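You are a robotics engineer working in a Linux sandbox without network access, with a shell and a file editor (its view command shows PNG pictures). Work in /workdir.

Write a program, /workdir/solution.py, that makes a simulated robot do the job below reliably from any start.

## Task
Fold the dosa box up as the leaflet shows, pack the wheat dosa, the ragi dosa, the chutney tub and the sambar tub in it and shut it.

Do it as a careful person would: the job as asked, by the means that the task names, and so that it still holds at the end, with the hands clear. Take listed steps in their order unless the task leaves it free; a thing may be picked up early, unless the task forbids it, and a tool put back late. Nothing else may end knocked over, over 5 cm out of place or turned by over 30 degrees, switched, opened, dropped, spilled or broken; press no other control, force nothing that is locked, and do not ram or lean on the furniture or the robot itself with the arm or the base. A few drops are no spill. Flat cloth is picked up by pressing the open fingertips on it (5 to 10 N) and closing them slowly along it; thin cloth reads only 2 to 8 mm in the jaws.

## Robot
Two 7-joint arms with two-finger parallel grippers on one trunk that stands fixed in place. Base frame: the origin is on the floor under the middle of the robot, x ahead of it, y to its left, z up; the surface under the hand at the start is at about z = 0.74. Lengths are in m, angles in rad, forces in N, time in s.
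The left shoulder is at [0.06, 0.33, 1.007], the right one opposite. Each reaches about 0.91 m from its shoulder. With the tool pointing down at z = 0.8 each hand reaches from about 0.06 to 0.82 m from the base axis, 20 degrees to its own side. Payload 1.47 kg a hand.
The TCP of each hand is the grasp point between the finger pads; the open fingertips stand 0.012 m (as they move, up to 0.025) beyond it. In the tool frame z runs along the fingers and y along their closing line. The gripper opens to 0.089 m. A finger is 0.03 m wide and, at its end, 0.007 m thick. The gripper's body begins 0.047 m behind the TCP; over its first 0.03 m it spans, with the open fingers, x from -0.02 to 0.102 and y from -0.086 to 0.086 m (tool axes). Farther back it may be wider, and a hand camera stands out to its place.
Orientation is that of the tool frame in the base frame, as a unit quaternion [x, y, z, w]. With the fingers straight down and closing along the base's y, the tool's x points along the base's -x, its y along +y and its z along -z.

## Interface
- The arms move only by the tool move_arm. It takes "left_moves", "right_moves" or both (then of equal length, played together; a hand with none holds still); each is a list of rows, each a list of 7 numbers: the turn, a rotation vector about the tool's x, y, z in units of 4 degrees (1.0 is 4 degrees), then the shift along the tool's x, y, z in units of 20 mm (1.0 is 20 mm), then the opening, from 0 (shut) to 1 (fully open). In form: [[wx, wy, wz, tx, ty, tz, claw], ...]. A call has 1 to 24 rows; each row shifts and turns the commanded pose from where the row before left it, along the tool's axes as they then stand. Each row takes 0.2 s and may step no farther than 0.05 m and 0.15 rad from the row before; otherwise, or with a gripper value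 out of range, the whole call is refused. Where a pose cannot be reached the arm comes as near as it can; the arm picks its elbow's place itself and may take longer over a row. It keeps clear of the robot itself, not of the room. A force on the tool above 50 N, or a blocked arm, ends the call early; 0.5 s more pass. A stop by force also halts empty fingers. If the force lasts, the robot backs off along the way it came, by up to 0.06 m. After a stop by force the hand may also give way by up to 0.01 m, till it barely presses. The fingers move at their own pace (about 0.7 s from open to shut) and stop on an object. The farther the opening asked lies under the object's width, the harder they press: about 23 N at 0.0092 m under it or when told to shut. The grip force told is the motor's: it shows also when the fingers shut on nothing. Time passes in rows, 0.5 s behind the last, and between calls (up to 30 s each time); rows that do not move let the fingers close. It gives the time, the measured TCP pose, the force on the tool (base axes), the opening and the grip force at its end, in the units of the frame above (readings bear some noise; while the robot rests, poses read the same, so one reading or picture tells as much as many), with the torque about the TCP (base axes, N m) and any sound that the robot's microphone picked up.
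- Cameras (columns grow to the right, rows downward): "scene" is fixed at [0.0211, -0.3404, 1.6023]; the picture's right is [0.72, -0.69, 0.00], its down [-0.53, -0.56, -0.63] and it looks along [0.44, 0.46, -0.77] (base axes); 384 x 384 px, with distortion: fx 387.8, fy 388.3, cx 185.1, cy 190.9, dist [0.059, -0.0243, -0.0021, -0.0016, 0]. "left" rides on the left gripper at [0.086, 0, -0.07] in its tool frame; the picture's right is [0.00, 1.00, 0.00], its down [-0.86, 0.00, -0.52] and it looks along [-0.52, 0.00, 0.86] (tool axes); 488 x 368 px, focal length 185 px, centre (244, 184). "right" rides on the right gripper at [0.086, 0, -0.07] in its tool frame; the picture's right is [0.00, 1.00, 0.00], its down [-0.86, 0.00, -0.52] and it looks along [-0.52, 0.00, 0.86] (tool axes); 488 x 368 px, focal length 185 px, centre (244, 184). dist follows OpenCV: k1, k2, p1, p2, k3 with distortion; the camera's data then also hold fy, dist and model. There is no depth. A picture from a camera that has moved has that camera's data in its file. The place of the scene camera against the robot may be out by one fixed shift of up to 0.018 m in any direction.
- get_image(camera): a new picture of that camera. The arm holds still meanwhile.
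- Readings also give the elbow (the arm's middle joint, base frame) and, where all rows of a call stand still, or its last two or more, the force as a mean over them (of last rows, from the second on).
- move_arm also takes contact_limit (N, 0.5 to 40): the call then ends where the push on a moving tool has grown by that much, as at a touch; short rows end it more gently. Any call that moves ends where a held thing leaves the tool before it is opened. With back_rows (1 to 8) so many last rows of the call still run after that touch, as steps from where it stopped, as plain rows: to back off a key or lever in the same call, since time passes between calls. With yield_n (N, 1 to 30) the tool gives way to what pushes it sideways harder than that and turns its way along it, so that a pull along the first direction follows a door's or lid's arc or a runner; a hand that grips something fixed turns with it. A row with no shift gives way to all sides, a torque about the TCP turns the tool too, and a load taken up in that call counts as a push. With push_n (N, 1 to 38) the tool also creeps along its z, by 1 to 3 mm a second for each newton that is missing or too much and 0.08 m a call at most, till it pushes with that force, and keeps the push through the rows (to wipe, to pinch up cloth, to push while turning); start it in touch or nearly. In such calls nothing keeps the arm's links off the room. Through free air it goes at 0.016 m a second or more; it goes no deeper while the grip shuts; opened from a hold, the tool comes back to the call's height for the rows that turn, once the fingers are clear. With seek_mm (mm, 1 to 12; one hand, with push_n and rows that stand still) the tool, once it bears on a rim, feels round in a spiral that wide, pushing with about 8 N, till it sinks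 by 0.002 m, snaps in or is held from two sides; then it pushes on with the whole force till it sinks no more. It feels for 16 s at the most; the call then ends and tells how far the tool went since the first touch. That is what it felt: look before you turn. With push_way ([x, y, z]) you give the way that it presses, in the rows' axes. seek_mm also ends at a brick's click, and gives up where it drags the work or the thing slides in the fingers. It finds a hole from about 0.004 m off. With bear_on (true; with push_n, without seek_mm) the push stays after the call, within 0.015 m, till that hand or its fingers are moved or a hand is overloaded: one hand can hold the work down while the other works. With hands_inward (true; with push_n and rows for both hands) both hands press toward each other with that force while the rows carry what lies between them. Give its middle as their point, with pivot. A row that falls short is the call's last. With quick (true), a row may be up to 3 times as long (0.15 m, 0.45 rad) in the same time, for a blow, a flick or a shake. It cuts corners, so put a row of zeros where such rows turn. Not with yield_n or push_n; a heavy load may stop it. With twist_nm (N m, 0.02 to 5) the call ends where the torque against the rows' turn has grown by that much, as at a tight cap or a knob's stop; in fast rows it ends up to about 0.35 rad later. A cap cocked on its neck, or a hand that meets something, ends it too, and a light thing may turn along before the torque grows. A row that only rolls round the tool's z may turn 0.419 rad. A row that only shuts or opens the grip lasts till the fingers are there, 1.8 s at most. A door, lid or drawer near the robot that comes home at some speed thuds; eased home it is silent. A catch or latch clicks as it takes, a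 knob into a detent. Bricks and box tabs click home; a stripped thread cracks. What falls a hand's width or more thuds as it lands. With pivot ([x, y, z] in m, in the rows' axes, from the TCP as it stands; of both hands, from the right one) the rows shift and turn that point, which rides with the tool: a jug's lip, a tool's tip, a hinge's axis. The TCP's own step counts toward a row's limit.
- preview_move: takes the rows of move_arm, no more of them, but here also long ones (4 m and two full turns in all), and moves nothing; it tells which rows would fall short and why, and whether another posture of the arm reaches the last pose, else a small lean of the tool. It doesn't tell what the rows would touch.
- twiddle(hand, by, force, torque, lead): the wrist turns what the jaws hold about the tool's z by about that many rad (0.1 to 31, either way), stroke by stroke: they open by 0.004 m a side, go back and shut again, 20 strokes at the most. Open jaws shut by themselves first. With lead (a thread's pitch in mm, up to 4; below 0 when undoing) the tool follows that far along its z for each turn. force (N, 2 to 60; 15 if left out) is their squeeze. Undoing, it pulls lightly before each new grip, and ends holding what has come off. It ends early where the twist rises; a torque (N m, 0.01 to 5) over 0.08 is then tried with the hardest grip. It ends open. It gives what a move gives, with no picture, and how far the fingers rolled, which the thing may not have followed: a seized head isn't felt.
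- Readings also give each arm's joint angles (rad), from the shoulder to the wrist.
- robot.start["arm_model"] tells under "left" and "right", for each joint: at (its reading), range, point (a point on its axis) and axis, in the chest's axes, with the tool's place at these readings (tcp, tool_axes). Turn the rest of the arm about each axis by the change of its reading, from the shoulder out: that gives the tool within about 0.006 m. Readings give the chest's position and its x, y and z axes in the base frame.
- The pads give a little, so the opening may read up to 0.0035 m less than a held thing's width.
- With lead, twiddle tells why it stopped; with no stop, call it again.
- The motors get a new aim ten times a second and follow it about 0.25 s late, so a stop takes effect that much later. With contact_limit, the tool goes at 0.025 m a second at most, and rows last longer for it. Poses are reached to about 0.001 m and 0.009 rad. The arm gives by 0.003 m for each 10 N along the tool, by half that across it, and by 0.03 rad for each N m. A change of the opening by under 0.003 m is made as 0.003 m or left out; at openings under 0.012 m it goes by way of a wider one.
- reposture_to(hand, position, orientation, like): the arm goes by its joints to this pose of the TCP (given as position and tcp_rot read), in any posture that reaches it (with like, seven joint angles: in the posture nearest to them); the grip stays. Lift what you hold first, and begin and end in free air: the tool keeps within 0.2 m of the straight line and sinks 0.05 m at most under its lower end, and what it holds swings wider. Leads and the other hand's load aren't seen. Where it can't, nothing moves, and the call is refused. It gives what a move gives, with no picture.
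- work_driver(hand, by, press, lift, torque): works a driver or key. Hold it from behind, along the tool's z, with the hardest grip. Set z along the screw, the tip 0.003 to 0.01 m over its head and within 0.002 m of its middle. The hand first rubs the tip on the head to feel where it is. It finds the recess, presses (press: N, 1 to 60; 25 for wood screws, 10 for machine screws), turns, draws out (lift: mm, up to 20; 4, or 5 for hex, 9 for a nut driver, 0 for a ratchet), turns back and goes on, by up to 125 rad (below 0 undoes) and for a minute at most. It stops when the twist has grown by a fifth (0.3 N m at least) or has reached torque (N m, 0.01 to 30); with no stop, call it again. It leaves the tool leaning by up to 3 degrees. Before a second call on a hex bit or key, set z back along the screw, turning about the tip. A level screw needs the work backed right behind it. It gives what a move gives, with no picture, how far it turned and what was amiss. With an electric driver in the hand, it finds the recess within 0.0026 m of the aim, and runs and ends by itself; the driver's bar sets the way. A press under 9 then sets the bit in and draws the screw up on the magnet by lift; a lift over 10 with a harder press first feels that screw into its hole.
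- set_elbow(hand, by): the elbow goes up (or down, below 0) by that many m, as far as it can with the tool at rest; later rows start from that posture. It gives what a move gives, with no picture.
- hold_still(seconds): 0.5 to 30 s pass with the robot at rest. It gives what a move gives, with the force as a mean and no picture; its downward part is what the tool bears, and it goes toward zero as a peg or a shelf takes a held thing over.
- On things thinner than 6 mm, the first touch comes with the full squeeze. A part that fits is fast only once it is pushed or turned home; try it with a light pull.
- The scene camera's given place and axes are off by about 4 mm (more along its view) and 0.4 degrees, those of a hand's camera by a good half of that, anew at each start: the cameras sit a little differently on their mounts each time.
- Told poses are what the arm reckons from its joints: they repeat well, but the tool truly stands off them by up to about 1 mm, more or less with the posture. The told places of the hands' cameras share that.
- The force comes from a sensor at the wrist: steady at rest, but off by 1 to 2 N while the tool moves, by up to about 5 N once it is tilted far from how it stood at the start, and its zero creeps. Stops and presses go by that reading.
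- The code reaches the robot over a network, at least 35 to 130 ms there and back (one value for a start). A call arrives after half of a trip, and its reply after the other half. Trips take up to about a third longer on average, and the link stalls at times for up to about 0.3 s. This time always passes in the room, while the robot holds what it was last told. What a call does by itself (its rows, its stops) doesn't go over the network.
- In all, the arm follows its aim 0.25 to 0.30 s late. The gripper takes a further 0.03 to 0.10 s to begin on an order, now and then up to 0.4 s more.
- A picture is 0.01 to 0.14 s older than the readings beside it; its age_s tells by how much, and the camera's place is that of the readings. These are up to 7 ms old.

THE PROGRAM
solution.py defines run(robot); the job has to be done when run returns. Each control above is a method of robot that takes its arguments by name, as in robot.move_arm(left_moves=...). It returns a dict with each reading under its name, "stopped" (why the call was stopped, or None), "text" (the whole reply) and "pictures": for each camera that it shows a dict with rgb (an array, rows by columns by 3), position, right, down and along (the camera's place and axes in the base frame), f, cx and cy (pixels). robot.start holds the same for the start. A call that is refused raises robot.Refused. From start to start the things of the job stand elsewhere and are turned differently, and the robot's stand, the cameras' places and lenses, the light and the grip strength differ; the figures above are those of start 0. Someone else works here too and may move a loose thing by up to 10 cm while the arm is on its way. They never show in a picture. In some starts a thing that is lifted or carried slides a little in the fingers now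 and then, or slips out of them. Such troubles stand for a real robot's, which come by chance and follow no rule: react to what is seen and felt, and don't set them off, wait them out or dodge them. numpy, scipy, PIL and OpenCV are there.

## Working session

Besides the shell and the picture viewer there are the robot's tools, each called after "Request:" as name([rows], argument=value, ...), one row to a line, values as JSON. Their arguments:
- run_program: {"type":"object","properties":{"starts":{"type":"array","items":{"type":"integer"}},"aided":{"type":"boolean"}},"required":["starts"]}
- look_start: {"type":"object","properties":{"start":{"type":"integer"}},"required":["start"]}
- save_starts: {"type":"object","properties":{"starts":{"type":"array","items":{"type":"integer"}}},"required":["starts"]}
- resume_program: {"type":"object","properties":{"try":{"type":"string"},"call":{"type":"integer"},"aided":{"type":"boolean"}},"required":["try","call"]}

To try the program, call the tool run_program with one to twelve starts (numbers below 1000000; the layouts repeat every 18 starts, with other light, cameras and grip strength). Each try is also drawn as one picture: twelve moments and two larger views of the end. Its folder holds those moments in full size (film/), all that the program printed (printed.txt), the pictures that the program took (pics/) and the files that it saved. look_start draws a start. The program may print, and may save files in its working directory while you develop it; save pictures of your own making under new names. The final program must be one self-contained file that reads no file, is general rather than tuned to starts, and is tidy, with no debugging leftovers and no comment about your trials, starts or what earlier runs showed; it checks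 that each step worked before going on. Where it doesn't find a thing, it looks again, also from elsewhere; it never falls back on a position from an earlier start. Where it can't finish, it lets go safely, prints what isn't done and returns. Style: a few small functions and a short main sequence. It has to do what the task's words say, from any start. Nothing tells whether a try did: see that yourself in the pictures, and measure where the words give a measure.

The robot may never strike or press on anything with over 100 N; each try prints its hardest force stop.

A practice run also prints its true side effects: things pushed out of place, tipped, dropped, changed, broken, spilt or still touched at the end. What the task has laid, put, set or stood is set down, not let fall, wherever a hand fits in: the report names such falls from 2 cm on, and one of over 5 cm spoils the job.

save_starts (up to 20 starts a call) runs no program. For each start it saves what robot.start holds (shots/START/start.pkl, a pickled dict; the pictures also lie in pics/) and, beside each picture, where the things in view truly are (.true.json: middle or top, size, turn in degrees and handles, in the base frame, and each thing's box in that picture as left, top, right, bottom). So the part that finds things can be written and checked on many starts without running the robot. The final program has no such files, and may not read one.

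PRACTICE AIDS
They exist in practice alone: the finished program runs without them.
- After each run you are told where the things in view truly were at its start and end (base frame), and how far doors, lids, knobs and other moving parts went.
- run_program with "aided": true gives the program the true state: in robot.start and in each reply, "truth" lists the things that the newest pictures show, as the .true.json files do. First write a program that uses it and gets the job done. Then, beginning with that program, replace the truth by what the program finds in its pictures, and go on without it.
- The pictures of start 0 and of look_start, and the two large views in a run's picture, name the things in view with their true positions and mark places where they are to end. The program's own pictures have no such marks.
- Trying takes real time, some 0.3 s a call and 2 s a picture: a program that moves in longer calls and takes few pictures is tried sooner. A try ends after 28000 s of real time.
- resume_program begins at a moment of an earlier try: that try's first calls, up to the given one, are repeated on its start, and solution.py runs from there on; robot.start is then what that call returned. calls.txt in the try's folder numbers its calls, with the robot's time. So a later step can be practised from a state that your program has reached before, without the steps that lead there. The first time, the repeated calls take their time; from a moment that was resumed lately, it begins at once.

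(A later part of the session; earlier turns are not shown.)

```bash
cd /workdir && wc -l src/*.py && cat build.py && cat src/a_core.py src/b_box.py
```

```text
  229 src/a_core.py
   87 src/b_box.py
  271 src/c_see.py
  148 src/d_plan.py
  453 src/e_moves.py
  268 src/g_job.py
  186 src/z_dev.py
 1642 total
#!/usr/bin/env python
"""build.py final | build.py [cheat] [verbose] [last=K] [from=RUN:K]"""
import sys,glob,pickle,zlib,base64
a=sys.argv[1:]; kv=dict(x.split('=') for x in a if '=' in x)
s=''.join(open(f).read() for f in sorted(glob.glob('/workdir/src/[a-m]_*.py')))
if 'final' not in a:
    state,first=None,0
    if 'from' in kv:
        r,first=kv['from'].split(':'); first=int(first)
        d=glob.glob(f'/workdir/runs/{r}_*')[0]
        st=pickle.load(open(glob.glob(d+'/**/log.pkl',recursive=True)[0],'rb'))['states'][first]
        state=base64.b64encode(zlib.compress(pickle.dumps(st))).decode(); print('resume',d.split('/')[-1],'call',st['n'])
    s+=f"\n\nCHEAT, VERBOSE, FIRST, LAST = {'cheat' in a}, {'verbose' in a}, {first}, {kv.get('last',99)}\nSTATE = {state!r}\n"+open('/workdir/src/z_dev.py').read()
open('/workdir/solution.py','w').write(s)
compile(s,'solution.py','exec')
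"""Fold the dosa box as its leaflet shows, pack the two dosas and the two tubs, and shut it.

Box axes: u runs from the front wall toward the lid, v to its left, z up from the table.
Lengths are in metres; angles are in degrees, except those of the joints.
"""
import re
from collections import namedtuple
from itertools import product

import cv2
import numpy as np
from scipy.ndimage import distance_transform_edt, map_coordinates
from scipy.optimize import least_squares
from scipy.spatial.transform import Rotation as Rot

TABLE, CARD, FULL = 0.7403, 0.003, 0.089
X, Y, Z = np.eye(3)
LEVEL = X + Y

Pose = namedtuple("Pose", "p R w", defaults=(None, None, None))  # TCP, tool axes, opening
STAY = Pose()


class Trouble(Exception):
    """A step did not go as it should."""


# ---------------------------------------------------------------- geometry

def unit(v):
    return v / np.maximum(np.linalg.norm(v, axis=-1, keepdims=True), 1e-12)


def sin(deg):
    return np.sin(np.radians(deg))


def cos(deg):
    return np.cos(np.radians(deg))


def heading(deg):
    return np.array([cos(deg), sin(deg), 0.0])


def rot(axis, deg):
    x, y, z = axis
    K = np.array([[0, -z, y], [z, 0, -x], [-y, x, 0]])
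    return np.eye(3) + np.multiply.outer(sin(deg), K) + np.multiply.outer(1 - cos(deg), K @ K)


def attitude(camera, lean_to=0.0, lean=0.0):
    """Fingers down, the camera's side toward one heading, the wrist leaning toward another."""
    return rot(heading(lean_to + 90), lean) @ rot(Z, camera) @ rot(X, 180)


def tip(w):
    """How far the fingertips stand beyond the TCP at this opening."""
    return np.sqrt(0.055 ** 2 - (w / 2 - 0.0089) ** 2) - 0.03004


def tips_at(point, R, w, x=0.0, y=0.0):
    """The pose that puts a spot (x, y) of the fingertips' plane on a point."""
    return Pose(point - R @ [x, y, tip(w)], R, w)


def gap(a, b):
    """The least room between two sets of balls (x, y, z, radius)."""
    apart = np.linalg.norm(a[..., :, None, :3] - b[..., None, :, :3], axis=-1)
    return (apart - a[..., :, None, 3] - b[..., None, :, 3]).min(axis=(-1, -2))


# ---------------------------------------------------------------- the arms

class Chain:
    """An arm's geometry; all methods take many postures at once."""

    HAND = np.array([(0, 0, 0, 0.035), (0, 0.035, -0.06, 0.04), (0, -0.035, -0.06, 0.04),
                     (0, 0, -0.115, 0.06), (0.08, 0, -0.08, 0.04), (0.045, 0, -0.13, 0.035),
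                     (0, 0, -0.2, 0.058)])
    LINKS = ((0, 3, 0.065, 4), (3, 4, 0.06, 7), (4, 6, 0.06, 2))

    def __init__(self, start, side):
        model, chest = start["arm_model"][side], np.array(start["chest axes"])
        points = np.array(model["point"] + [model["tcp"]]) @ chest + start["chest position"]
        self.shoulder, self.links = points[0], np.diff(points, axis=0)
        self.axes = unit(np.array(model["axis"]) @ chest)
        self.tool = (np.array(model["tool_axes"]) @ chest).T
        self.at, self.range = np.array(model["at"]), np.array(model["range"])
        self.span = np.linalg.norm(np.diff(points[[0, 3, 4]], axis=0), axis=1).sum()

    def forward(self, q):
        """The joints' places with the TCP as the last, the joints' axes and the tool's axes."""
        R = np.tile(np.eye(3), (len(q), 1, 1))
        points, axes = [R[:, 0] * 0 + self.shoulder], []
        for axis, link, angle in zip(self.axes, self.links, np.degrees(q - self.at).T):
            axes.append(R @ axis)
            R = R @ rot(axis, angle)
            points.append(points[-1] + R @ link)
        return np.stack(points, 1), np.stack(axes, 1), R @ self.tool

    def solve(self, p, R):
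        """Postures with the elbow on top, and how far each is from the arm's limits."""
        sense, moved = np.sign(self.axes[0, 2]), [0, 1, 3, 4, 5, 6]
        bearing = np.arctan2(*(p - self.shoulder).T[1::-1])
        q = np.tile([0, 0.3, 0, 1.5, 0, 1.2, 0], (len(p), 1))
        q[:, 0], q[:, 6] = sense * bearing, sense * (bearing - np.arctan2(R[:, 1, 0], R[:, 0, 0]))
        for _ in range(10):
            points, axes, tool = self.forward(q)
            miss = np.c_[p - points[:, 7], 0.15 * np.cross(tool, R, axis=1).sum(2)]
            J = np.concatenate([np.cross(axes, points[:, 7:] - points[:, :7]), 0.3 * axes], 2)[:, moved]
            change = np.linalg.solve(J @ J.transpose(0, 2, 1) + 2e-4 * np.eye(6), J @ miss[..., None])[..., 0]
            q[:, moved] += change / np.maximum(1, np.abs(change).max(1, keepdims=True) / 0.5)
            q[:, 3] = np.clip(q[:, 3], 0.5, 3.1)
        q = (q + np.pi) % (2 * np.pi) - np.pi
        angles = np.c_[q - self.range[:, 0], self.range[:, 1] - q, q[:, 5] - 0.2].min(1)
        stretch = self.span - 0.015 - np.linalg.norm(points[:, 4] - self.shoulder, axis=1)
        return q, np.minimum(0.15 * angles - 0.01, stretch) - 10 * np.linalg.norm(miss, axis=1)

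    def balls(self, q):
        """Balls (x, y, z, radius) that cover the hand and the arm, the fingers first."""
        points, _, tool = self.forward(q)
        parts = [(points[:, 7] + tool @ ball[:3], ball[3]) for ball in self.HAND]
        parts += [(points[:, a] + t * (points[:, b] - points[:, a]), radius)
                  for a, b, radius, n in self.LINKS for t in np.linspace(0, 1, n)]
        parts += [(points[:, 0] - down * Z, 0.07) for down in (0.1, 0.2)]
        return np.stack([np.c_[p, np.full(len(q), radius)] for p, radius in parts], 1)


def rows_of(start, way, step):
    """The poses, one for each row, that lead through these waypoints."""
    poses = [start]
    for goal in way:
        now = poses[-1]
        goal = Pose(*(a if b is None else b for a, b in zip(now, goal)))
        turn = Rot.from_matrix(now.R.T @ goal.R).as_rotvec()
        n = max(1, int(np.ceil(max(np.linalg.norm(goal.p - now.p) / step, np.linalg.norm(turn) / 0.14) - 1e-6)))
        poses += [Pose(now.p + t * (goal.p - now.p), now.R @ Rot.from_rotvec(t * turn).as_matrix(),
                       now.w + t * (goal.w - now.w)) for t in np.arange(1, n + 1) / n]
    return poses[1:]


def row(a, b):
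    turn = Rot.from_matrix(a.R.T @ b.R).as_rotvec(degrees=True)
    return np.r_[turn / 4, a.R.T @ (b.p - a.p) / 0.02, np.clip(b.w / FULL, 0, 1)].tolist()


class Arm:
    """One arm with its hand. Both arms share one dict of the newest readings."""

    def __init__(self, robot, readings, side):
        self.robot, self.readings, self.side = robot, readings, side
        self.chain = Chain(robot.start, side)
        self.aim = self.pose()
        self.give = None
        self.mount = np.zeros(6)
        self.other = None

    def read(self, name):
        return np.array(self.readings[f"{self.side}_{name}"], float)

    def pose(self):
        return Pose(self.read("position"), Rot.from_quat(self.read("tcp_rot")).as_matrix(),
                    float(self.read("grip_width")))

    def force(self):
        return self.read("ft_force")

    def balls(self):
        return self.chain.balls(self.read("joint angles")[None])[0]

    def call(self, control, **arguments):
        self.readings.update(getattr(self.robot, control)(**arguments))
        return self.readings

    def wait(self, seconds):
        self.call("hold_still", seconds=seconds)

    def sync(self):
        self.aim = self.pose()._replace(w=self.aim.w)

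    def run(self, *way, step=0.04, carrying=False, **options):
        """Move through the waypoints; gives the reason if the move ended early."""
        poses = rows_of(self.aim, way, step)
        while poses:
            part = poses[:24]
            rows = [row(a, b) for a, b in zip([self.aim] + part, part)]
            reply = self.call("move_arm", **{self.side + "_moves": rows}, **options)
            self.aim = part[-1]
            why = reply["stopped"] or ("a row fell short" if "short" in reply["text"] else None)
            if why:
                self.sync()
                if carrying or "left the tool" not in why:
                    return why
                done = max(int(re.search(r"row (\d+)", why).group(1)) - 1, 0)
                poses = rows_of(self.aim, poses[done:], step * 1.01)
            else:
                poses = poses[24:]
        return None

    def go(self, *way, **options):
        """Move through the waypoints, all of them."""
        why = self.run(*way, **options)
        if why:
            raise Trouble(f"the {self.side} hand was held up: {why}")

    def by(self, *shifts, **options):
        self.go(*[Pose(self.aim.p + shift) for shift in shifts], **options)

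    def bear(self, against):
        """Press the card onto the table and keep pressing, braced against a push on it."""
        p, R, _ = self.aim
        slant = (0.42 * unit((self.chain.shoulder - p) * LEVEL) - 0.2 * R[:, 2]) * LEVEL - Z
        self.give = -0.011 * slant
        self.go(*[STAY] * 8, push_n=33 / np.linalg.norm(slant), push_way=list(R.T @ unit(slant)), bear_on=True)
        for _ in range(3):
            off = (self.force() - against) * LEVEL
            if np.linalg.norm(off) < 2.5 and self.force()[2] > 25:
                break
            self.give -= 0.0004 * off
            self.go(Pose(self.aim.p + 0.0004 * off), STAY, STAY, push_n=33, push_way=list(R.T @ -Z), bear_on=True)

    def unbear(self):
        """Ease off the way the arm has given, so that the card stays where it is."""
        if self.give is not None:
            give, self.give = self.give, None
            self.sync()
            self.by(give / 2, give, give + 0.004 * Z, give + 0.05 * Z, step=0.02)
            self.sync()


# ---------------------------------------------------------------- the box

Panel = namedtuple("Panel", "parent hinge out outline")  # as it lies in the flat blank
SIDE, END, WALL = 0.1015, 0.0865, 0.048  # the base's half width and half length, the walls' height
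HALVES = {"left": 1, "right": -1}


def mirrored(*corners):
    return [*corners, *[(u, -v) for u, v in corners[::-1]]]


PANELS = {
    "base": Panel(None, (END, 0), 180, mirrored((-END, SIDE), (END, SIDE))),
    "front wall": Panel("base", (-END, 0), 180, mirrored((-0.1345, SIDE), (-END, SIDE))),
    "wall top": Panel("front wall", (-0.1345, 0), 180, mirrored((-0.1415, 0.0985), (-0.1345, 0.0985))),
    "inner wall": Panel("wall top", (-0.1415, 0), 180, mirrored(
        (-0.1877, 0.039), (-0.1905, 0.04), (-0.1905, 0.072), (-0.1877, 0.073), (-0.1877, 0.0962), (-0.1415, 0.0985))),
    "back wall": Panel("base", (END, 0), 0, mirrored((END, SIDE), (0.1345, SIDE))),
    "lid": Panel("back wall", (0.1345, 0), 0, mirrored((0.1345, 0.0965), (0.297, 0.0965))),
    "flap": Panel("lid", (0.297, 0), 0, mirrored((0.297, 0.0925), (0.3375, 0.0805))),
}
for half, g in HALVES.items():
    for name, parent, hinge, out, outline in (
            ("side", "base", (0, SIDE), 90, ((-0.0835, SIDE), (0.083, SIDE), (0.083, 0.15), (-0.0835, 0.15))),
            ("front ear", half + " side", (-0.0835, 0), 180,
             ((-0.0835, 0.105), (-0.1425, 0.105), (-0.1425, 0.138), (-0.1225, 0.148), (-0.0835, 0.148))),
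            ("back ear", half + " side", (0.083, 0), 0,
             ((0.083, 0.105), (0.138, 0.105), (0.138, 0.138), (0.118, 0.148), (0.083, 0.148))),
            ("wing", "lid", (0.2275, 0.0965), 90,
             ((0.14, 0.0965), (0.147, 0.1125), (0.16, 0.125), (0.181, 0.1365), (0.277, 0.1365), (0.292, 0.0965)))):
        PANELS[f"{half} {name}"] = Panel(parent, (hinge[0], g * hinge[1]), g * out, [(u, g * v) for u, v in outline])


class Box:
    """The box at a place (x, y, yaw) with the angles of its folds; the base's is that of tipping over backward."""

    def __init__(self, place=(0, 0, 0), folds=()):
        self.place, self.folds = np.array(place, float), dict(folds)
        self.o, self.R = np.r_[self.place[:2], TABLE], rot(Z, self.place[2])

    def at(self, u, v, z):
        return self.o + self.R @ [u, v, z]

    def attitude(self, camera, lean_to=0.0, lean=0.0):
        return self.R @ attitude(camera, lean_to, lean)

    def folded(self, folds):
        return Box(self.place, {**self.folds, **folds})

    def frames(self):
        """For each panel the turn and the shift that take it from the flat blank to where it is."""
        frames = {None: (self.R, self.o)}
        for name, panel in PANELS.items():
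            R, shift = frames[panel.parent]
            turn = rot(heading(panel.out - 90), self.folds[name]) if self.folds.get(name) else np.eye(3)
            hinge = np.r_[panel.hinge, CARD / 2]
            frames[name] = R @ turn, shift + R @ (hinge - turn @ hinge)
        return frames

    def points(self, panels, flat):
        """Where points of the flat blank are, each on the panel of that number."""
        turns, shifts = map(np.array, zip(*list(self.frames().values())[1:]))
        return np.einsum("nij,nj->ni", turns[panels], flat) + shifts[panels]

    def rim(self):
        return self.points(RIM.panel, RIM.point)

    def balls(self):
        return np.c_[self.rim()[::3], np.zeros(len(RIM.panel[::3]))]


def sample_rims():
    """Points round each panel: its number, the point, the rim's direction and whether it is a cut edge."""
    samples = []
    for number, (name, panel) in enumerate(PANELS.items()):
        corners = np.c_[panel.outline, np.full(len(panel.outline), CARD / 2)]
        creases = [p for other, p in PANELS.items() if other == name != "base" or p.parent == name]
        for a, b in zip(corners, np.roll(corners, -1, 0)):
            cut = all(np.abs(([a, b] - np.r_[p.hinge, 0]) @ heading(p.out)).max() > 0.001 for p in creases)
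            n = max(1, round(np.linalg.norm(b - a) / 0.007))
            samples += [(number, a + (k + 0.5) / n * (b - a), unit(b - a), cut) for k in range(n)]
    return namedtuple("Rim", "panel point along cut")(*map(np.array, zip(*samples)))


RIM = sample_rims()
```

```bash
cd /workdir && cat src/c_see.py
```

```text
# ---------------------------------------------------------------- seeing

class View:
    """A hand camera's picture, split into the colour measures that tell the things apart."""

    def __init__(self, arm):
        picture = arm.call("get_image", camera=arm.side)["pictures"][arm.side]
        self.arm, self.eye = arm, np.array(picture["position"])
        self.axes = np.array([picture[k] for k in ("right", "down", "along")])
        self.f, self.centre = picture["f"], np.array([picture["cx"], picture["cy"]])
        rgb = cv2.GaussianBlur(picture["rgb"].astype(np.float32), (0, 0), 0.7) + 4
        self.shape = rgb.shape[:2]
        white = np.median(rgb[-28:-4, 190:-190].reshape(-1, 3), axis=0)  # the gripper's own body
        r, g, b = np.moveaxis(rgb / white * white.mean(), 2, 0)
        self.light, self.green, self.brown = g, 2 * g - r - b, r - b
        self.tint, self.warmth = np.log(g * g / r / b), np.log(r / b)
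        self.table = ((cv2.blur(self.tint, (3, 3)) > 0.11) & (np.abs(self.warmth) < 0.4)).astype(np.float32)
        p, R, w = arm.pose()
        fingers = np.array([(0, k * y, z, radius) for k in (-1, 1) for y, z, radius in (
            (w / 2 + 0.003, tip(w) - 0.008, 0.018), (w / 2 + 0.007, tip(w) - 0.03, 0.02),
            (w / 2 + 0.012, tip(w) - 0.055, 0.023), (w / 4 + 0.035, -0.05, 0.025))])
        self.screens = np.r_[np.c_[p + fingers[:, :3] @ R.T, fingers[:, 3]], arm.other.balls()]

    def frame(self):
        """The camera's place and axes, put right by what is known of its mount."""
        axes = Rot.from_rotvec(self.arm.mount[3:]).as_matrix() @ self.axes
        return self.eye + self.arm.mount[:3] @ self.axes, axes

    def pixels(self, points):
        eye, axes = self.frame()
        local = (points - eye) @ axes.T
        return self.f * local[..., :2] / np.maximum(local[..., 2:], 0.01) + self.centre

    def on_plane(self, pixels, z):
        eye, axes = self.frame()
        rays = np.c_[(pixels - self.centre) / self.f, np.ones(len(pixels))] @ axes
        return eye + rays * (z - eye[2]) / np.minimum(rays[:, 2:], -0.05)

    def shows(self, points):
        """Which points lie in the picture, hidden by neither hand."""
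        pixels, rays = self.pixels(points), points - self.eye
        inside = np.all((pixels > 3) & (pixels < np.subtract(self.shape[::-1], (4, 55))), axis=1)
        balls = self.screens[:, :3] - self.eye
        nearest = np.clip(rays @ balls.T / np.sum(rays ** 2, 1)[:, None], 0, 1)[..., None] * rays[:, None]
        return inside & np.all(np.linalg.norm(nearest - balls, axis=2) > self.screens[:, 3], axis=1)

    def shadow(self, box):
        """The pixels that the box covers."""
        mask, frames = np.zeros(self.shape, np.uint8), box.frames()
        for name, panel in PANELS.items():
            R, shift = frames[name]
            corners = np.array([(u, v, z) for u, v in panel.outline for z in (0, CARD)]) @ R.T + shift
            pixels = np.clip(self.pixels(corners), -2e4, 2e4)
            cv2.fillConvexPoly(mask, cv2.convexHull(np.round(pixels * 16).astype(np.int32)), 1, shift=4)
        return mask


def sample(image, pixels, outside=0.0):
    return map_coordinates(image, np.moveaxis(pixels[..., ::-1], -1, 0), order=1, cval=outside)


def rim_in(view, box, chosen):
    """The chosen rim points that show: their numbers, their pixels and the directions across the rim."""
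    points = box.rim()[chosen]
    pixels = view.pixels(points)
    along = unit(view.pixels(box.points(RIM.panel, RIM.point + 0.002 * RIM.along)[chosen]) - pixels)
    shown = view.shows(points)
    return np.flatnonzero(chosen)[shown], pixels[shown], along[shown, ::-1] * [1, -1]


def profiles(image, pixels, across, offsets):
    """The image along short lines across a rim."""
    lines = pixels[:, None] + offsets[:, None] * across[:, None]
    along = across[:, None, ::-1] * [1, -1]
    return np.mean([sample(image, lines + k * along) for k in (-1.5, 0, 1.5)], axis=0)


def outline_marks(view, box, offsets):
    """Rim points that stand against the background, and how well the table begins at each offset from them."""
    numbers, pixels, across = rim_in(view, box, RIM.panel >= 0)
    mask = view.shadow(box).astype(np.float32)
    across = across * np.sign(sample(mask, pixels - 4 * across) - sample(mask, pixels + 4 * across))[:, None]
    faces = np.array([RIM.point[numbers] + k * CARD / 2 * Z for k in (-1, 1)])
    outer = np.argmax([np.sum(view.pixels(box.points(RIM.panel[numbers], f)) * across, 1) for f in faces], axis=0)
    flat = faces[outer, np.arange(len(numbers))]
    pixels = view.pixels(box.points(RIM.panel[numbers], flat))
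    keep = sample(mask, pixels + 1.8 * across) < 0.3
    pixels, across = pixels[keep], across[keep]
    rise = profiles(view.green, pixels, across, offsets + 1.2) - profiles(view.green, pixels, across, offsets - 1.2)
    rise *= profiles(view.table, pixels, across, offsets + 3) * (profiles(view.warmth, pixels, across, offsets - 5) < 0.4)
    usual = np.clip(0.075 * profiles(view.light, pixels, across, offsets + 3), 4, 8)
    return RIM.panel[numbers][keep], flat[keep], pixels, across, rise / usual


def edge_marks(view, box, offsets):
    """Rim points on raised cut edges, and how well the brown flutes show at each offset from them."""
    numbers, pixels, across = rim_in(view, box, RIM.cut & (box.rim()[:, 2] > TABLE + 0.025))
    a, b, c = (profiles(view.brown, pixels, across, offsets + k) for k in (-4, 0, 4))
    return RIM.panel[numbers], RIM.point[numbers], pixels, across, (b - np.maximum(a, c)) / 8


def matches(view, box, reach):
    """The box's rim points that are found within reach: panels, flat points, found pixels and directions."""
    offsets, found = np.arange(-reach, reach + 0.1, 0.25), []
    for marks in (outline_marks, edge_marks):
        panels, flat, pixels, across, strength = marks(view, box, offsets)
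        best = np.argmax(strength * (1 - 0.3 * (offsets / reach) ** 2), axis=1)
        good = (strength[np.arange(len(best)), best] > 1) & (np.abs(offsets[best]) < reach)
        found.append([a[good] for a in (panels, flat, pixels + offsets[best, None] * across, across)])
    return [np.concatenate(parts) for parts in zip(*found)]


def fit(views, box, calibrate=False):
    """The box's place and folds, and on request the cameras' mounts, that best explain the pictures."""
    names = [name for name, angle in box.folds.items() if angle % 90 and name != "base"]
    arms = list({view.arm.side: view.arm for view in views}.values()) if calibrate else []
    guess = np.concatenate([box.place, [box.folds[name] for name in names], np.zeros(6 * len(arms))])
    doubt = np.r_[0.005, 0.005, 2, [2.0] * len(names), [0.002, 0.002, 0.003, 0.004, 0.004, 0.004] * len(arms)]

    def state(x):
        values = guess + x * doubt
        for arm, mount in zip(arms, values[3 + len(names):].reshape(-1, 6)):
            arm.mount = mount
        folds = {**box.folds, **dict(zip(names, values[3:]))}
        if folds.get("base"):
            folds["base"] = folds["back wall"]
        return Box(values[:3], folds)

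    def misses(x, found):
        trial = state(x)
        off = np.concatenate([np.sum((view.pixels(trial.points(panels, flat)) - pixels) * across, 1)
                              for view, (panels, flat, pixels, across) in zip(views, found)])
        return np.r_[np.sign(off) * np.sqrt(np.log1p(off ** 2 / loose ** 2)) * loose, x]

    x = np.zeros(len(guess))
    for reach in (12, 6, 3):
        loose = reach / 4
        x = least_squares(misses, x, args=([matches(view, state(x), reach) for view in views],), max_nfev=8).x
    return state(x)


def agreement(views, box):
    """Of the outline's points that tell for or against the box being there, the share that tells for it."""
    good, bad = 0, 5
    for view in views:
        pixels, across = outline_marks(view, box, np.zeros(1))[2:4]
        solid = sample(view.shadow(box), pixels - 6 * across) > 0
        table_in, table_out = (sample(view.table, pixels + k * across) > 0.5 for k in (-3, 3))
        light_in, light_out = (sample(view.light, pixels + k * across, 1.0) for k in (-3, 3))
        good += np.sum(solid & table_out & ~table_in)
        bad += np.sum(solid & (table_in | ~table_out & (np.abs(light_out / light_in - 1) < 0.1)))
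    return good / (good + bad)


def search(views, box, span):
    """The place within span (x, y, yaw) of the box's at which its outline suits the pictures best."""
    inner, outer = [], []
    for view in views:
        mask = view.shadow(box)
        wide, narrow = cv2.dilate(mask, np.ones((11, 11))), cv2.erode(mask, np.ones((9, 9)))
        for rings, shape in ((inner, narrow), (outer, wide)):
            ring = np.concatenate(cv2.findContours(shape, cv2.RETR_EXTERNAL, cv2.CHAIN_APPROX_NONE)[0])[::8, 0]
            rings.append((view.on_plane(ring, TABLE) - box.o) @ box.R)

    def scores(places):
        total = 0
        for view, *rings in zip(views, inner, outer):
            card = (1 - view.table) * (np.abs(view.warmth) < 0.3) * (view.light > np.median(view.light[view.table > 0]))
            for ring, image in zip(rings, (card, view.table)):
                pixels = view.pixels(placed(places, ring + TABLE * Z))
                total = total + sample(cv2.blur(image.astype(np.float32), (7, 7)), pixels, 0.3).mean(1)
        return total

    coarse = grid(box.place, span, (0.02, 0.02, 8))
    fine = np.concatenate([grid(place, (0.01, 0.01, 4), (0.005, 0.005, 2)) for place in coarse[np.argsort(-scores(coarse))[:12]]])
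    return Box(fine[np.argmax(scores(fine))], box.folds)


def grid(middle, span, step):
    return middle + np.array(list(product(*[np.arange(-round(a / b), round(a / b) + 1) * b for a, b in zip(span, step)])))


def placed(places, points):
    """Points that are given for a box at the origin, for the box at each of these places."""
    return points @ rot(Z, places[:, 2]).transpose(0, 2, 1) + (places * LEVEL)[:, None]


def scan(views, box, name, angles):
    """The box with that fold at whichever of these angles explains the pictures best."""
    def merit(view, trial):
        marks = sum(np.clip(f(view, trial, np.array([-1.0, 0, 1]))[-1].max(1, initial=0), 0, 1.5).sum()
                    for f in (outline_marks, edge_marks))
        return marks - 0.02 * np.sum(view.table * view.shadow(trial))

    linked = ("base", "back wall") if name == "base" else (name,)
    return max((box.folded(dict.fromkeys(linked, angle)) for angle in angles),
               key=lambda trial: sum(merit(view, trial) for view in views))


def blobs(mask, least):
    """The outlines of a mask's patches, the largest first."""
    mask = cv2.morphologyEx(mask.astype(np.uint8), cv2.MORPH_OPEN, np.ones((least, least)))
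    return sorted(cv2.findContours(mask, cv2.RETR_EXTERNAL, cv2.CHAIN_APPROX_NONE)[0], key=cv2.contourArea, reverse=True)


class Room:
    """The table from above: how far each spot is from the board and from what stands tall."""

    CELL = 0.005
    CELLS = grid(np.array([0.55, 0, TABLE]), (0.55, 0.9, 0), (CELL, CELL, 1)).reshape(221, 361, 3)

    def __init__(self, views, box):
        table, wood, covered = np.zeros((3, *self.CELLS.shape[:2]), bool)
        for view in views:
            pixels = view.pixels(self.CELLS)
            shown = view.shows(self.CELLS.reshape(-1, 3)).reshape(table.shape)
            table |= shown & (sample(view.table, pixels) > 0.5)
            wood |= shown & (sample(view.warmth, pixels) > 0.35)
            covered |= sample(cv2.dilate(view.shadow(box), np.ones((9, 9))), pixels) > 0
        self.front = self.CELLS[np.argmax(cv2.erode(table.astype(np.uint8), np.ones((1, 41))).any(1)), 0, 0]
        beyond = self.CELLS[..., 0] > self.front + 0.01
        patches = blobs(wood & ~table & beyond, 3)
        if not patches:
            raise Trouble("the board is not in view")
        board = cv2.fillConvexPoly(np.zeros(table.shape, np.uint8), cv2.convexHull(patches[0]), 1)
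        self.board_middle = self.CELLS[board > 0].mean(0)
        tall = beyond & ~table & ~covered & (cv2.dilate(board, np.ones((7, 7))) == 0)
        tall = cv2.morphologyEx(tall.astype(np.uint8), cv2.MORPH_OPEN, np.ones((5, 5)))
        self.board, self.tall = [(distance_transform_edt(m == 0) - distance_transform_edt(m)) * self.CELL
                                 for m in (board, tall)]

    def distance(self, field, points):
        return sample(field, ((points - self.CELLS[0, 0]) / self.CELL)[..., 1::-1], outside=0.1)

    def around(self, balls):
        """The least room between these balls and the leaflet or the walls."""
        return np.min(self.distance(self.tall, balls[..., :3]) - balls[..., 3], axis=-1)

    def ground(self, points):
        """How far these points are from all else that is on the table."""
        return np.minimum(self.distance(self.board, points), self.distance(self.tall, points)).min(-1)

    def inboard(self, points):
        """How far these points are from the table's front edge."""
        return points[..., 0].min(-1) - self.front


Food = namedtuple("Food", "length width height tint warmth grip spot")  # grip in N, spot in the box
FOODS = {
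    "wheat dosa": Food(0.128, 0.033, 0.031, (0.185, 0.45), (0.45, 1.05), 2.5, (0.003, 0.055)),
    "ragi dosa": Food(0.128, 0.033, 0.031, (-0.2, 0.05), (0.33, 0.85), 2.5, (0.003, 0.006)),
    "chutney tub": Food(0.051, 0.051, 0.034, (0.55, 3), (-0.3, 0.8), 6, (0.037, -0.052)),
    "sambar tub": Food(0.051, 0.051, 0.034, (-0.4, 1.5), (0.95, 4), 6, (-0.028, -0.052)),
}


def find_food(view, food, support):
    """The middle of a food's underside and the heading of its length, or None; support gives the height under a spot."""
    tint, warmth = cv2.blur(view.tint, (3, 3)), cv2.blur(view.warmth, (3, 3))
    mask = (food.tint[0] < tint) & (tint < food.tint[1]) & (food.warmth[0] < warmth) & (warmth < food.warmth[1])
    for patch in blobs(mask & (view.light > 25), 5)[:4]:
        z = TABLE
        for _ in range(2):
            outline = view.on_plane(patch[:, 0], z + food.height / 2)[:, :2]
            middle, size, turn = cv2.minAreaRect(outline.astype(np.float32))
            z = support(np.r_[middle, TABLE])
        if 0.75 < max(size) / food.length < 1.6 and 0.6 < min(size) / food.width < 1.5:
            return np.r_[middle, z], turn + 90 * (size[1] > size[0])
    return None
```

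```bash
cd /workdir && cat src/d_plan.py src/g_job.py
```

```text
# ---------------------------------------------------------------- planning

HOVER, AMPLE = 0.9, 0.015  # the TCP's height between jobs; the margin of reach and room that is enough
PARK = {"left": np.array([0.32, 0.48, 0.97]), "right": np.array([0.40, -0.28, 0.97])}
HERE = np.zeros((1, 3))


def over(pose, height=HOVER):
    return pose._replace(p=np.r_[pose.p[:2], max(pose.p[2], height)])


def parked(arm, up=0.0):
    return Pose(PARK[arm.side] + up * Z, attitude(0), 0.0)


def margins(room, arm, places, poses):
    """How much reach and room an arm has on its way through poses, for the box at each place; and its balls."""
    poses = [over(poses[0]), *poses, over(poses[-1])][:len(poses) + min(len(poses), 2)]
    p = placed(places, np.array([pose.p for pose in poses]))
    R = rot(Z, places[:, 2])[:, None] @ np.array([pose.R for pose in poses])
    q, limits = arm.chain.solve(p.reshape(-1, 3), R.reshape(-1, 3, 3))
    balls = arm.chain.balls(q).reshape(len(places), -1, 4)
    leaps = np.abs(np.diff(q.reshape(len(places), -1, 7), axis=1)).max((1, 2))
    margin = np.minimum(limits.reshape(len(places), -1).min(1), room.around(balls) + 0.01) - (leaps > 2.5)
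    tips = [p + R @ [x, y * (w / 2 + 0.006), tip(w)] for p, R, w in poses for x in (-0.015, 0.015) for y in (-1, 1)]
    low = np.array([point for point in tips if point[2] < TABLE + 0.012])
    if len(low):
        margin = np.min([margin, room.ground(placed(places, low)), room.inboard(placed(places, low))], axis=0)
    return margin, balls


def options(cell, move, box, places):
    """Each way to make a move (the working arm, how it works, what the other hand does), with its margins."""
    for arm in [arm for arm in cell.arms if arm.side in move.hands]:
        helps = None
        for how in move.ways:
            margin, balls = margins(cell.room, arm, places, move.poses(box, how))
            margin = np.minimum(margin, move.leeway(cell, places, how))
            if not move.helps or margin.max() < -0.02:
                yield margin - (1 if move.helps else 0), arm, how, None
                continue
            helps = helps or [(aid, *margins(cell.room, arm.other, places, move.helping(box, aid))) for aid in move.helps
                              if move.admits(box, aid)]
            for aid, its_margin, its_balls in helps:
                yield np.min([margin, its_margin, gap(balls, its_balls) + 0.015], axis=0), arm, how, aid


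def choose(cell, move):
    """The best way to make a move with the box where it is."""
    margin, *choice = max(options(cell, move, cell.box, HERE), key=lambda option: min(option[0][0], 2 * AMPLE))
    return margin[0], *choice


def best_place(cell, moves, box, places):
    """Of these places the one that best unites room for the moves with a short and free slide; and its merit."""
    now, rim = cell.box.place, cell.box.rim()[::4] - cell.box.o
    swept = [cell.room.ground(placed(now + t * (places - now), rim @ cell.box.R)) for t in (0, 0.25, 0.5, 0.75, 1)]
    room = np.minimum(swept[-1], cell.room.inboard(placed(places, np.array([0 * X, 0.2 * X]))) - 0.06)
    room[np.min(swept, axis=0) < np.minimum(swept[0], 0) - 0.004] = -1
    cost = 0.02 * apart(places, now)
    merit, order = np.full(len(places), -0.02), np.argsort(cost)
    for some in np.array_split(order[room[order] > 0], np.sum(room > 0) // 40 + 1):
        margin = np.minimum(room[some], AMPLE)
        for move in moves:
            alive = margin - cost[some] > merit.max()
            some, margin = some[alive], margin[alive]
            if len(some):
                margin = np.minimum(margin, np.max([o[0] for o in options(cell, move, box, places[some])], axis=0))
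        merit[some] = margin - cost[some]
    return places[np.argmax(merit)], merit.max()


def place_for(cell, moves, box):
    """The nearest place at which the box, folded like this, can have all these moves made."""
    step, box = np.array([0.03, 0.03, 12]), Box(folds=box.folds)
    places = grid(cell.box.place, (0.24, 0.24, 108), step)
    for finer in (2, 4):
        place, merit = best_place(cell, moves, box, places)
        places = grid(place, step / finer, step / finer)
    place, merit = best_place(cell, moves, box, places)
    if merit < -0.015:
        raise Trouble("there is no room on the table to work on the box")
    return place


def apart(places, place):
    return np.linalg.norm((places - place) * [1, 1, 0.003], axis=-1)


def is_free(cell, arm, postures, others):
    """Whether the arm keeps as clear on its way through these postures as it is at their ends."""
    path = np.concatenate([np.linspace(a, b, 3 + int(np.abs(b - a).max() / 0.1)) for a, b in zip(postures, postures[1:])])
    balls = arm.chain.balls(path)
    room = [gap(balls, others), np.min(balls[:, :7, 2] - balls[:, :7, 3], axis=1) - TABLE - 0.05]
    if cell.room:
        room += [gap(balls, cell.box.balls()), cell.room.around(balls)]
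    return room[0][-1] > -0.02 and all(r.min() > min(r[0], r[-1], 0.02) - 0.008 for r in room)


def posture(arm, pose):
    return arm.chain.solve(pose.p[None], pose.R[None])[0][0]


def route(cell, arm, start, goal, others):
    """Postures that lead an arm from start to goal, straight or drawn in toward its shoulder; or None."""
    ways = [[goal]]
    for up in (0, 0.1):
        rest = posture(arm, parked(arm, up))
        for turns in ((start[0], goal[0]), (rest[0], rest[0])):
            early, late = (np.r_[turn, rest[1:6], q[6]] for turn, q in zip(turns, (start, goal)))
            ways += [[early, goal], [late, goal], [early, late, goal]]
    return next((way for way in ways if is_free(cell, arm, [start, *way], others)), None)


def routes(cell, goals):
    """The steps (arm, posture) that bring the arms to these postures past each other."""
    aside = [(arm, np.r_[posture(arm, parked(arm))[:6], arm.read("joint angles")[6]]) for arm in goals]
    for first in [[], *[[step] for step in aside], aside]:
        for order in (list(goals.items()), list(goals.items())[::-1]):
            now, steps = {arm: arm.read("joint angles") for arm in cell.arms}, []
            for arm, goal in first + order:
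                way = route(cell, arm, now[arm], goal, arm.other.chain.balls(now[arm.other][None])[0])
                if way is None:
                    break
                steps += [(arm, q) for q in way]
                now[arm] = goal
            else:
                return steps
    raise Trouble("the arms find no free way")


def travel(cell, goals):
    """Bring hands over their poses, high enough to clear the box."""
    height = max(HOVER, cell.box.rim()[:, 2].max() + 0.05)
    for arm in goals:
        if arm.aim.p[2] < height - 0.005:
            arm.go(over(arm.aim, height))
    for arm, q in routes(cell, {arm: posture(arm, over(pose, height)) for arm, pose in goals.items()}):
        if np.abs(q - arm.read("joint angles")).max() > 0.03:
            points, _, tool = arm.chain.forward(q[None])
            arm.call("reposture_to", hand=arm.side, position=points[0, 7].tolist(),
                     orientation=Rot.from_matrix(tool[0]).as_quat().tolist(), like=q.tolist())
            arm.sync()
    for arm, pose in goals.items():
        if abs(arm.aim.w - pose.w) > 0.002:
            arm.go(Pose(w=pose.w))


# ---------------------------------------------------------------- the job

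class Cell:
    """The arms and what is known of the box and the room."""

    def __init__(self, robot):
        readings = dict(robot.start)
        self.arms = left, right = [Arm(robot, readings, side) for side in HALVES]
        left.other, right.other = right, left
        self.box, self.room = Box((0.5, 0.1, 0)), None


def refit(views, box, span):
    """The box as the pictures show it, sought within span if it is not where it was; or None."""
    found = fit(views, box)
    if agreement(views, found) < 0.8:
        found = max(found, fit(views, search(views, box, span)), key=lambda trial: agreement(views, trial))
    return found if agreement(views, found) > 0.65 else None


def survey(cell):
    """Look over the whole table from high up; find the box and map what stands round it."""
    for x, y in ((0.37, 0.2), (0.43, 0.16), (0.33, 0.17)):
        travel(cell, {arm: Pose(np.array([x, HALVES[arm.side] * y, 1.08]), attitude(180), 0.0) for arm in cell.arms})
        views = [View(arm) for arm in cell.arms]
        box = refit(views, cell.box, (0.12, 0.12, 40) if cell.room else (0.2, 0.3, 176))
        if box:
            cell.box, cell.room = box, Room(views, box)
            return views
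    raise Trouble("the box is not to be seen")


def get_bearings(cell):
    """Find the blank, and learn from views of it from all sides how the cameras sit on the hands."""
    for _ in range(3):
        views = survey(cell)
        for arm in cell.arms:
            for cameras in ((70, 110, -70, -110), (0, 30, -30)):
                glance(cell, arm, cell.box.at(0.03, 0, 0), cameras)
                views.append(View(arm))
        cell.box = fit(views, cell.box, calibrate=True)
        if min(agreement([view], cell.box) for view in views) > 0.65:
            cell.room = Room(views[:2], cell.box)
            return
    raise Trouble("the pictures of the blank do not agree")


def glance(cell, arm, spot, cameras):
    """Bring a hand's camera over a spot of the table, or as near to it as there is room."""
    poses = [Pose(spot * LEVEL - back * X + 0.94 * Z, attitude(camera), 0.0) for back in (0, 0.05, 0.1) for camera in cameras]
    best = max(poses, key=lambda pose: min(margins(cell.room, arm, HERE, [pose])[0][0], AMPLE))
    travel(cell, {arm: best, arm.other: parked(arm.other)})


def track(cell, arms, unsure=()):
    """Measure the box anew from where these hands are; gives how far it has strayed."""
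    views, box = [View(arm) for arm in arms], cell.box
    for name, angles in dict(unsure).items():
        box = scan(views, box, name, angles)
    cell.box = refit(views, box, (0.1, 0.1, 24)) or box
    if cell.box is box:
        raise Trouble("the box is not where it was")
    return np.linalg.norm(cell.box.rim() - box.rim(), axis=1).max()


def take_up(cell, move):
    """Bring the hands over their places for a move, following the box if it strays."""
    for _ in range(3):
        margin, arm, how, aid = choose(cell, move)
        if margin < -0.01:
            break
        other = move.helping(cell.box, aid)[0] if move.helps else parked(arm.other)
        travel(cell, {arm: move.poses(cell.box, how)[0], arm.other: other})
        if track(cell, [arm]) < 0.015:
            return arm, how, aid
    raise Trouble("the hands cannot get at the box")


def withdraw(cell, *arms):
    for arm in arms:
        arm.unbear()
        if arm.aim.p[2] < HOVER - 0.005:
            arm.run(over(arm.aim))


def carry_out(cell, move):
    arm, how, aid = take_up(cell, move)
    if move.helps:
        move.brace(arm.other, cell.box, aid)
        track(cell, [arm])
    move.perform(arm, cell.box, how)
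    cell.box, unsure = move.outcome(cell.box)
    withdraw(cell, arm, arm.other)
    track(cell, cell.arms if move.helps else [arm], unsure)


def achieve(cell, move):
    """Make a move until the pictures show that it has worked."""
    for _ in range(4):
        try:
            carry_out(cell, move)
            if move.done(cell.box):
                return
        except Trouble as trouble:
            print("Trying again:", trouble)
            let_go(cell)
            survey(cell)
    raise Trouble("the card does not stay as it is folded")


def make_room(cell, moves, folds=()):
    """Slide the box to where the hands can make these moves on it."""
    for _ in range(3):
        survey(cell)
        goal = place_for(cell, moves, cell.box.folded(dict(folds)))
        if apart(goal, cell.box.place) < 0.012:
            return
        slides = [Slide(cell.box, cell.box.place + share * (goal - cell.box.place)) for share in (1, 0.7, 0.4)]
        achieve(cell, max(slides, key=lambda slide: min(choose(cell, slide)[0], 0)))
        if apart(goal, cell.box.place) < 0.012:
            return


def let_go(cell):
    """Free both hands and raise them."""
    for arm in sorted(cell.arms, key=lambda arm: arm.give is not None):
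        arm.sync()
        if arm.give is None and arm.read("gripper_force") > 2 and arm.pose().w > 0.001:
            arm.run(Pose(w=min(arm.pose().w + 0.02, FULL)))
        withdraw(cell, arm)


def spot_food(cell, view, food):
    def support(point):
        on_board = cell.room.distance(cell.room.board, point[None])[0] < 0
        return TABLE + (CARD if in_tray(cell.box, point) else 0.01 if on_board else 0)

    return find_food(view, food, support)


def locate(cell, arm, name):
    """Look for a food from here, then from over the board and the tray, then from high up."""
    for spot in (None, cell.room.board_middle, cell.box.o):
        if spot is not None:
            glance(cell, arm, spot, (150, 120, 90, 180))
        found = spot_food(cell, View(arm), FOODS[name])
        if found:
            return found
    for view in survey(cell):
        found = spot_food(cell, view, FOODS[name])
        if found:
            return found
    raise Trouble(f"the {name} is not to be seen")


def is_packed(box, food, point, turn):
    askew = abs(sin(turn - box.place[2])) * (food.length - food.width) / 2
    return np.all(np.abs(((point - box.o) @ box.R)[:2] - food.spot) + askew < 0.014)


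def fetch(cell, arm, food, found):
    """Look at a food from close by, following it if it strays; then take it and set it down in the tray."""
    for _ in range(3):
        move = Carry(arm, cell.box, food, *found)
        margin, _, camera, _ = choose(cell, move)
        if margin < -0.02:
            break
        around = move.poses(cell.box, camera)[0]
        travel(cell, {arm: around, arm.other: parked(arm.other)})
        arm.go(Pose(around.p + 0.055 * Z, around.R), STAY)
        before, found = found, spot_food(cell, View(arm), food)
        if not found:
            break
        if np.linalg.norm(found[0] - before[0]) < 0.012:
            move = Carry(arm, cell.box, food, *found)
            move.perform(arm, cell.box, max(move.ways, key=lambda way: cos(way - camera)))
            track(cell, [arm])
            return set_down(arm, holding(food, cell.box.at(*food.spot, CARD), cell.box.place[2] + 180))
    raise Trouble("the hand cannot get at the food")


def put_in(cell, arm, name):
    """Pack a food, until it is seen lying at its spot in the tray."""
    for _ in range(6):
        found = locate(cell, arm, name)
        if is_packed(cell.box, FOODS[name], *found):
            return
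        try:
            fetch(cell, arm, FOODS[name], found)
            withdraw(cell, arm)
            track(cell, [arm])
        except Trouble as trouble:
            print("Trying again:", trouble)
            let_go(cell)
    raise Trouble(f"the {name} does not get into the box")


def side(half):
    spots = [(u, -0.04 * HALVES[half]) for u in (0, 0.05, -0.05)]
    return Crease(half + " side", 0.0485, 11, 154, 6, 87, spots, shifts=(0, 0.035, -0.035))


def front():
    return Crease("front wall", 0.1015, 7, 90, 3, 45, [(0.04, -0.04), (0.04, 0.04), (0.05, 0)])


def wing(half):
    return Crease(half + " wing", 0.0395, 8, 154, 5, 87, [(u, -0.045 * HALVES[half]) for u in (0.2275, 0.2)])


def flap():
    return Crease("flap", 0.04, 9, 120, 0.5, 60, [(0.2, v) for v in (0, 0.045, -0.045)])


def fold_sides(cell):
    first, second = sorted(map(side, HALVES), key=lambda move: -choose(cell, move)[0])
    achieve(cell, first)
    make_room(cell, [front(), second, *map(Ears, HALVES), Roll()], {second.name: 87})
    achieve(cell, second)


def fold_ears(cell):
    for half in HALVES:
        achieve(cell, Ears(half))


def fold_front(cell):
    achieve(cell, front())
    achieve(cell, Roll())


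def fold_back(cell):
    make_room(cell, [flap(), *map(wing, HALVES), Tip(88, 36)])
    achieve(cell, Tip(88, 36))


def fold_lid(cell):
    for move in (*map(wing, HALVES), flap(), Tip(0)):
        achieve(cell, move)


def pack(cell):
    arm = min(cell.arms, key=lambda arm: np.linalg.norm(arm.chain.shoulder - cell.room.board_middle))
    make_room(cell, [Lay(arm), Shut()])
    for name in FOODS:
        put_in(cell, arm, name)


def shut(cell):
    achieve(cell, Shut())


STEPS = {"find the blank": get_bearings, "fold the sides up": fold_sides, "fold the ears in": fold_ears,
         "lock the front wall": fold_front, "crease the back wall": fold_back, "fold the wings and the flap": fold_lid,
         "pack the food": pack, "shut the lid": shut}


def run(robot):
    cell = Cell(robot)
    for k, step in enumerate(STEPS.values()):
        try:
            step(cell)
        except (Trouble, robot.Refused) as trouble:
            print(f"Stopped, as {trouble}. Not done: {', '.join(list(STEPS)[k:])}.")
            return let_go(cell)
    print("The box is folded, packed and shut.")
```

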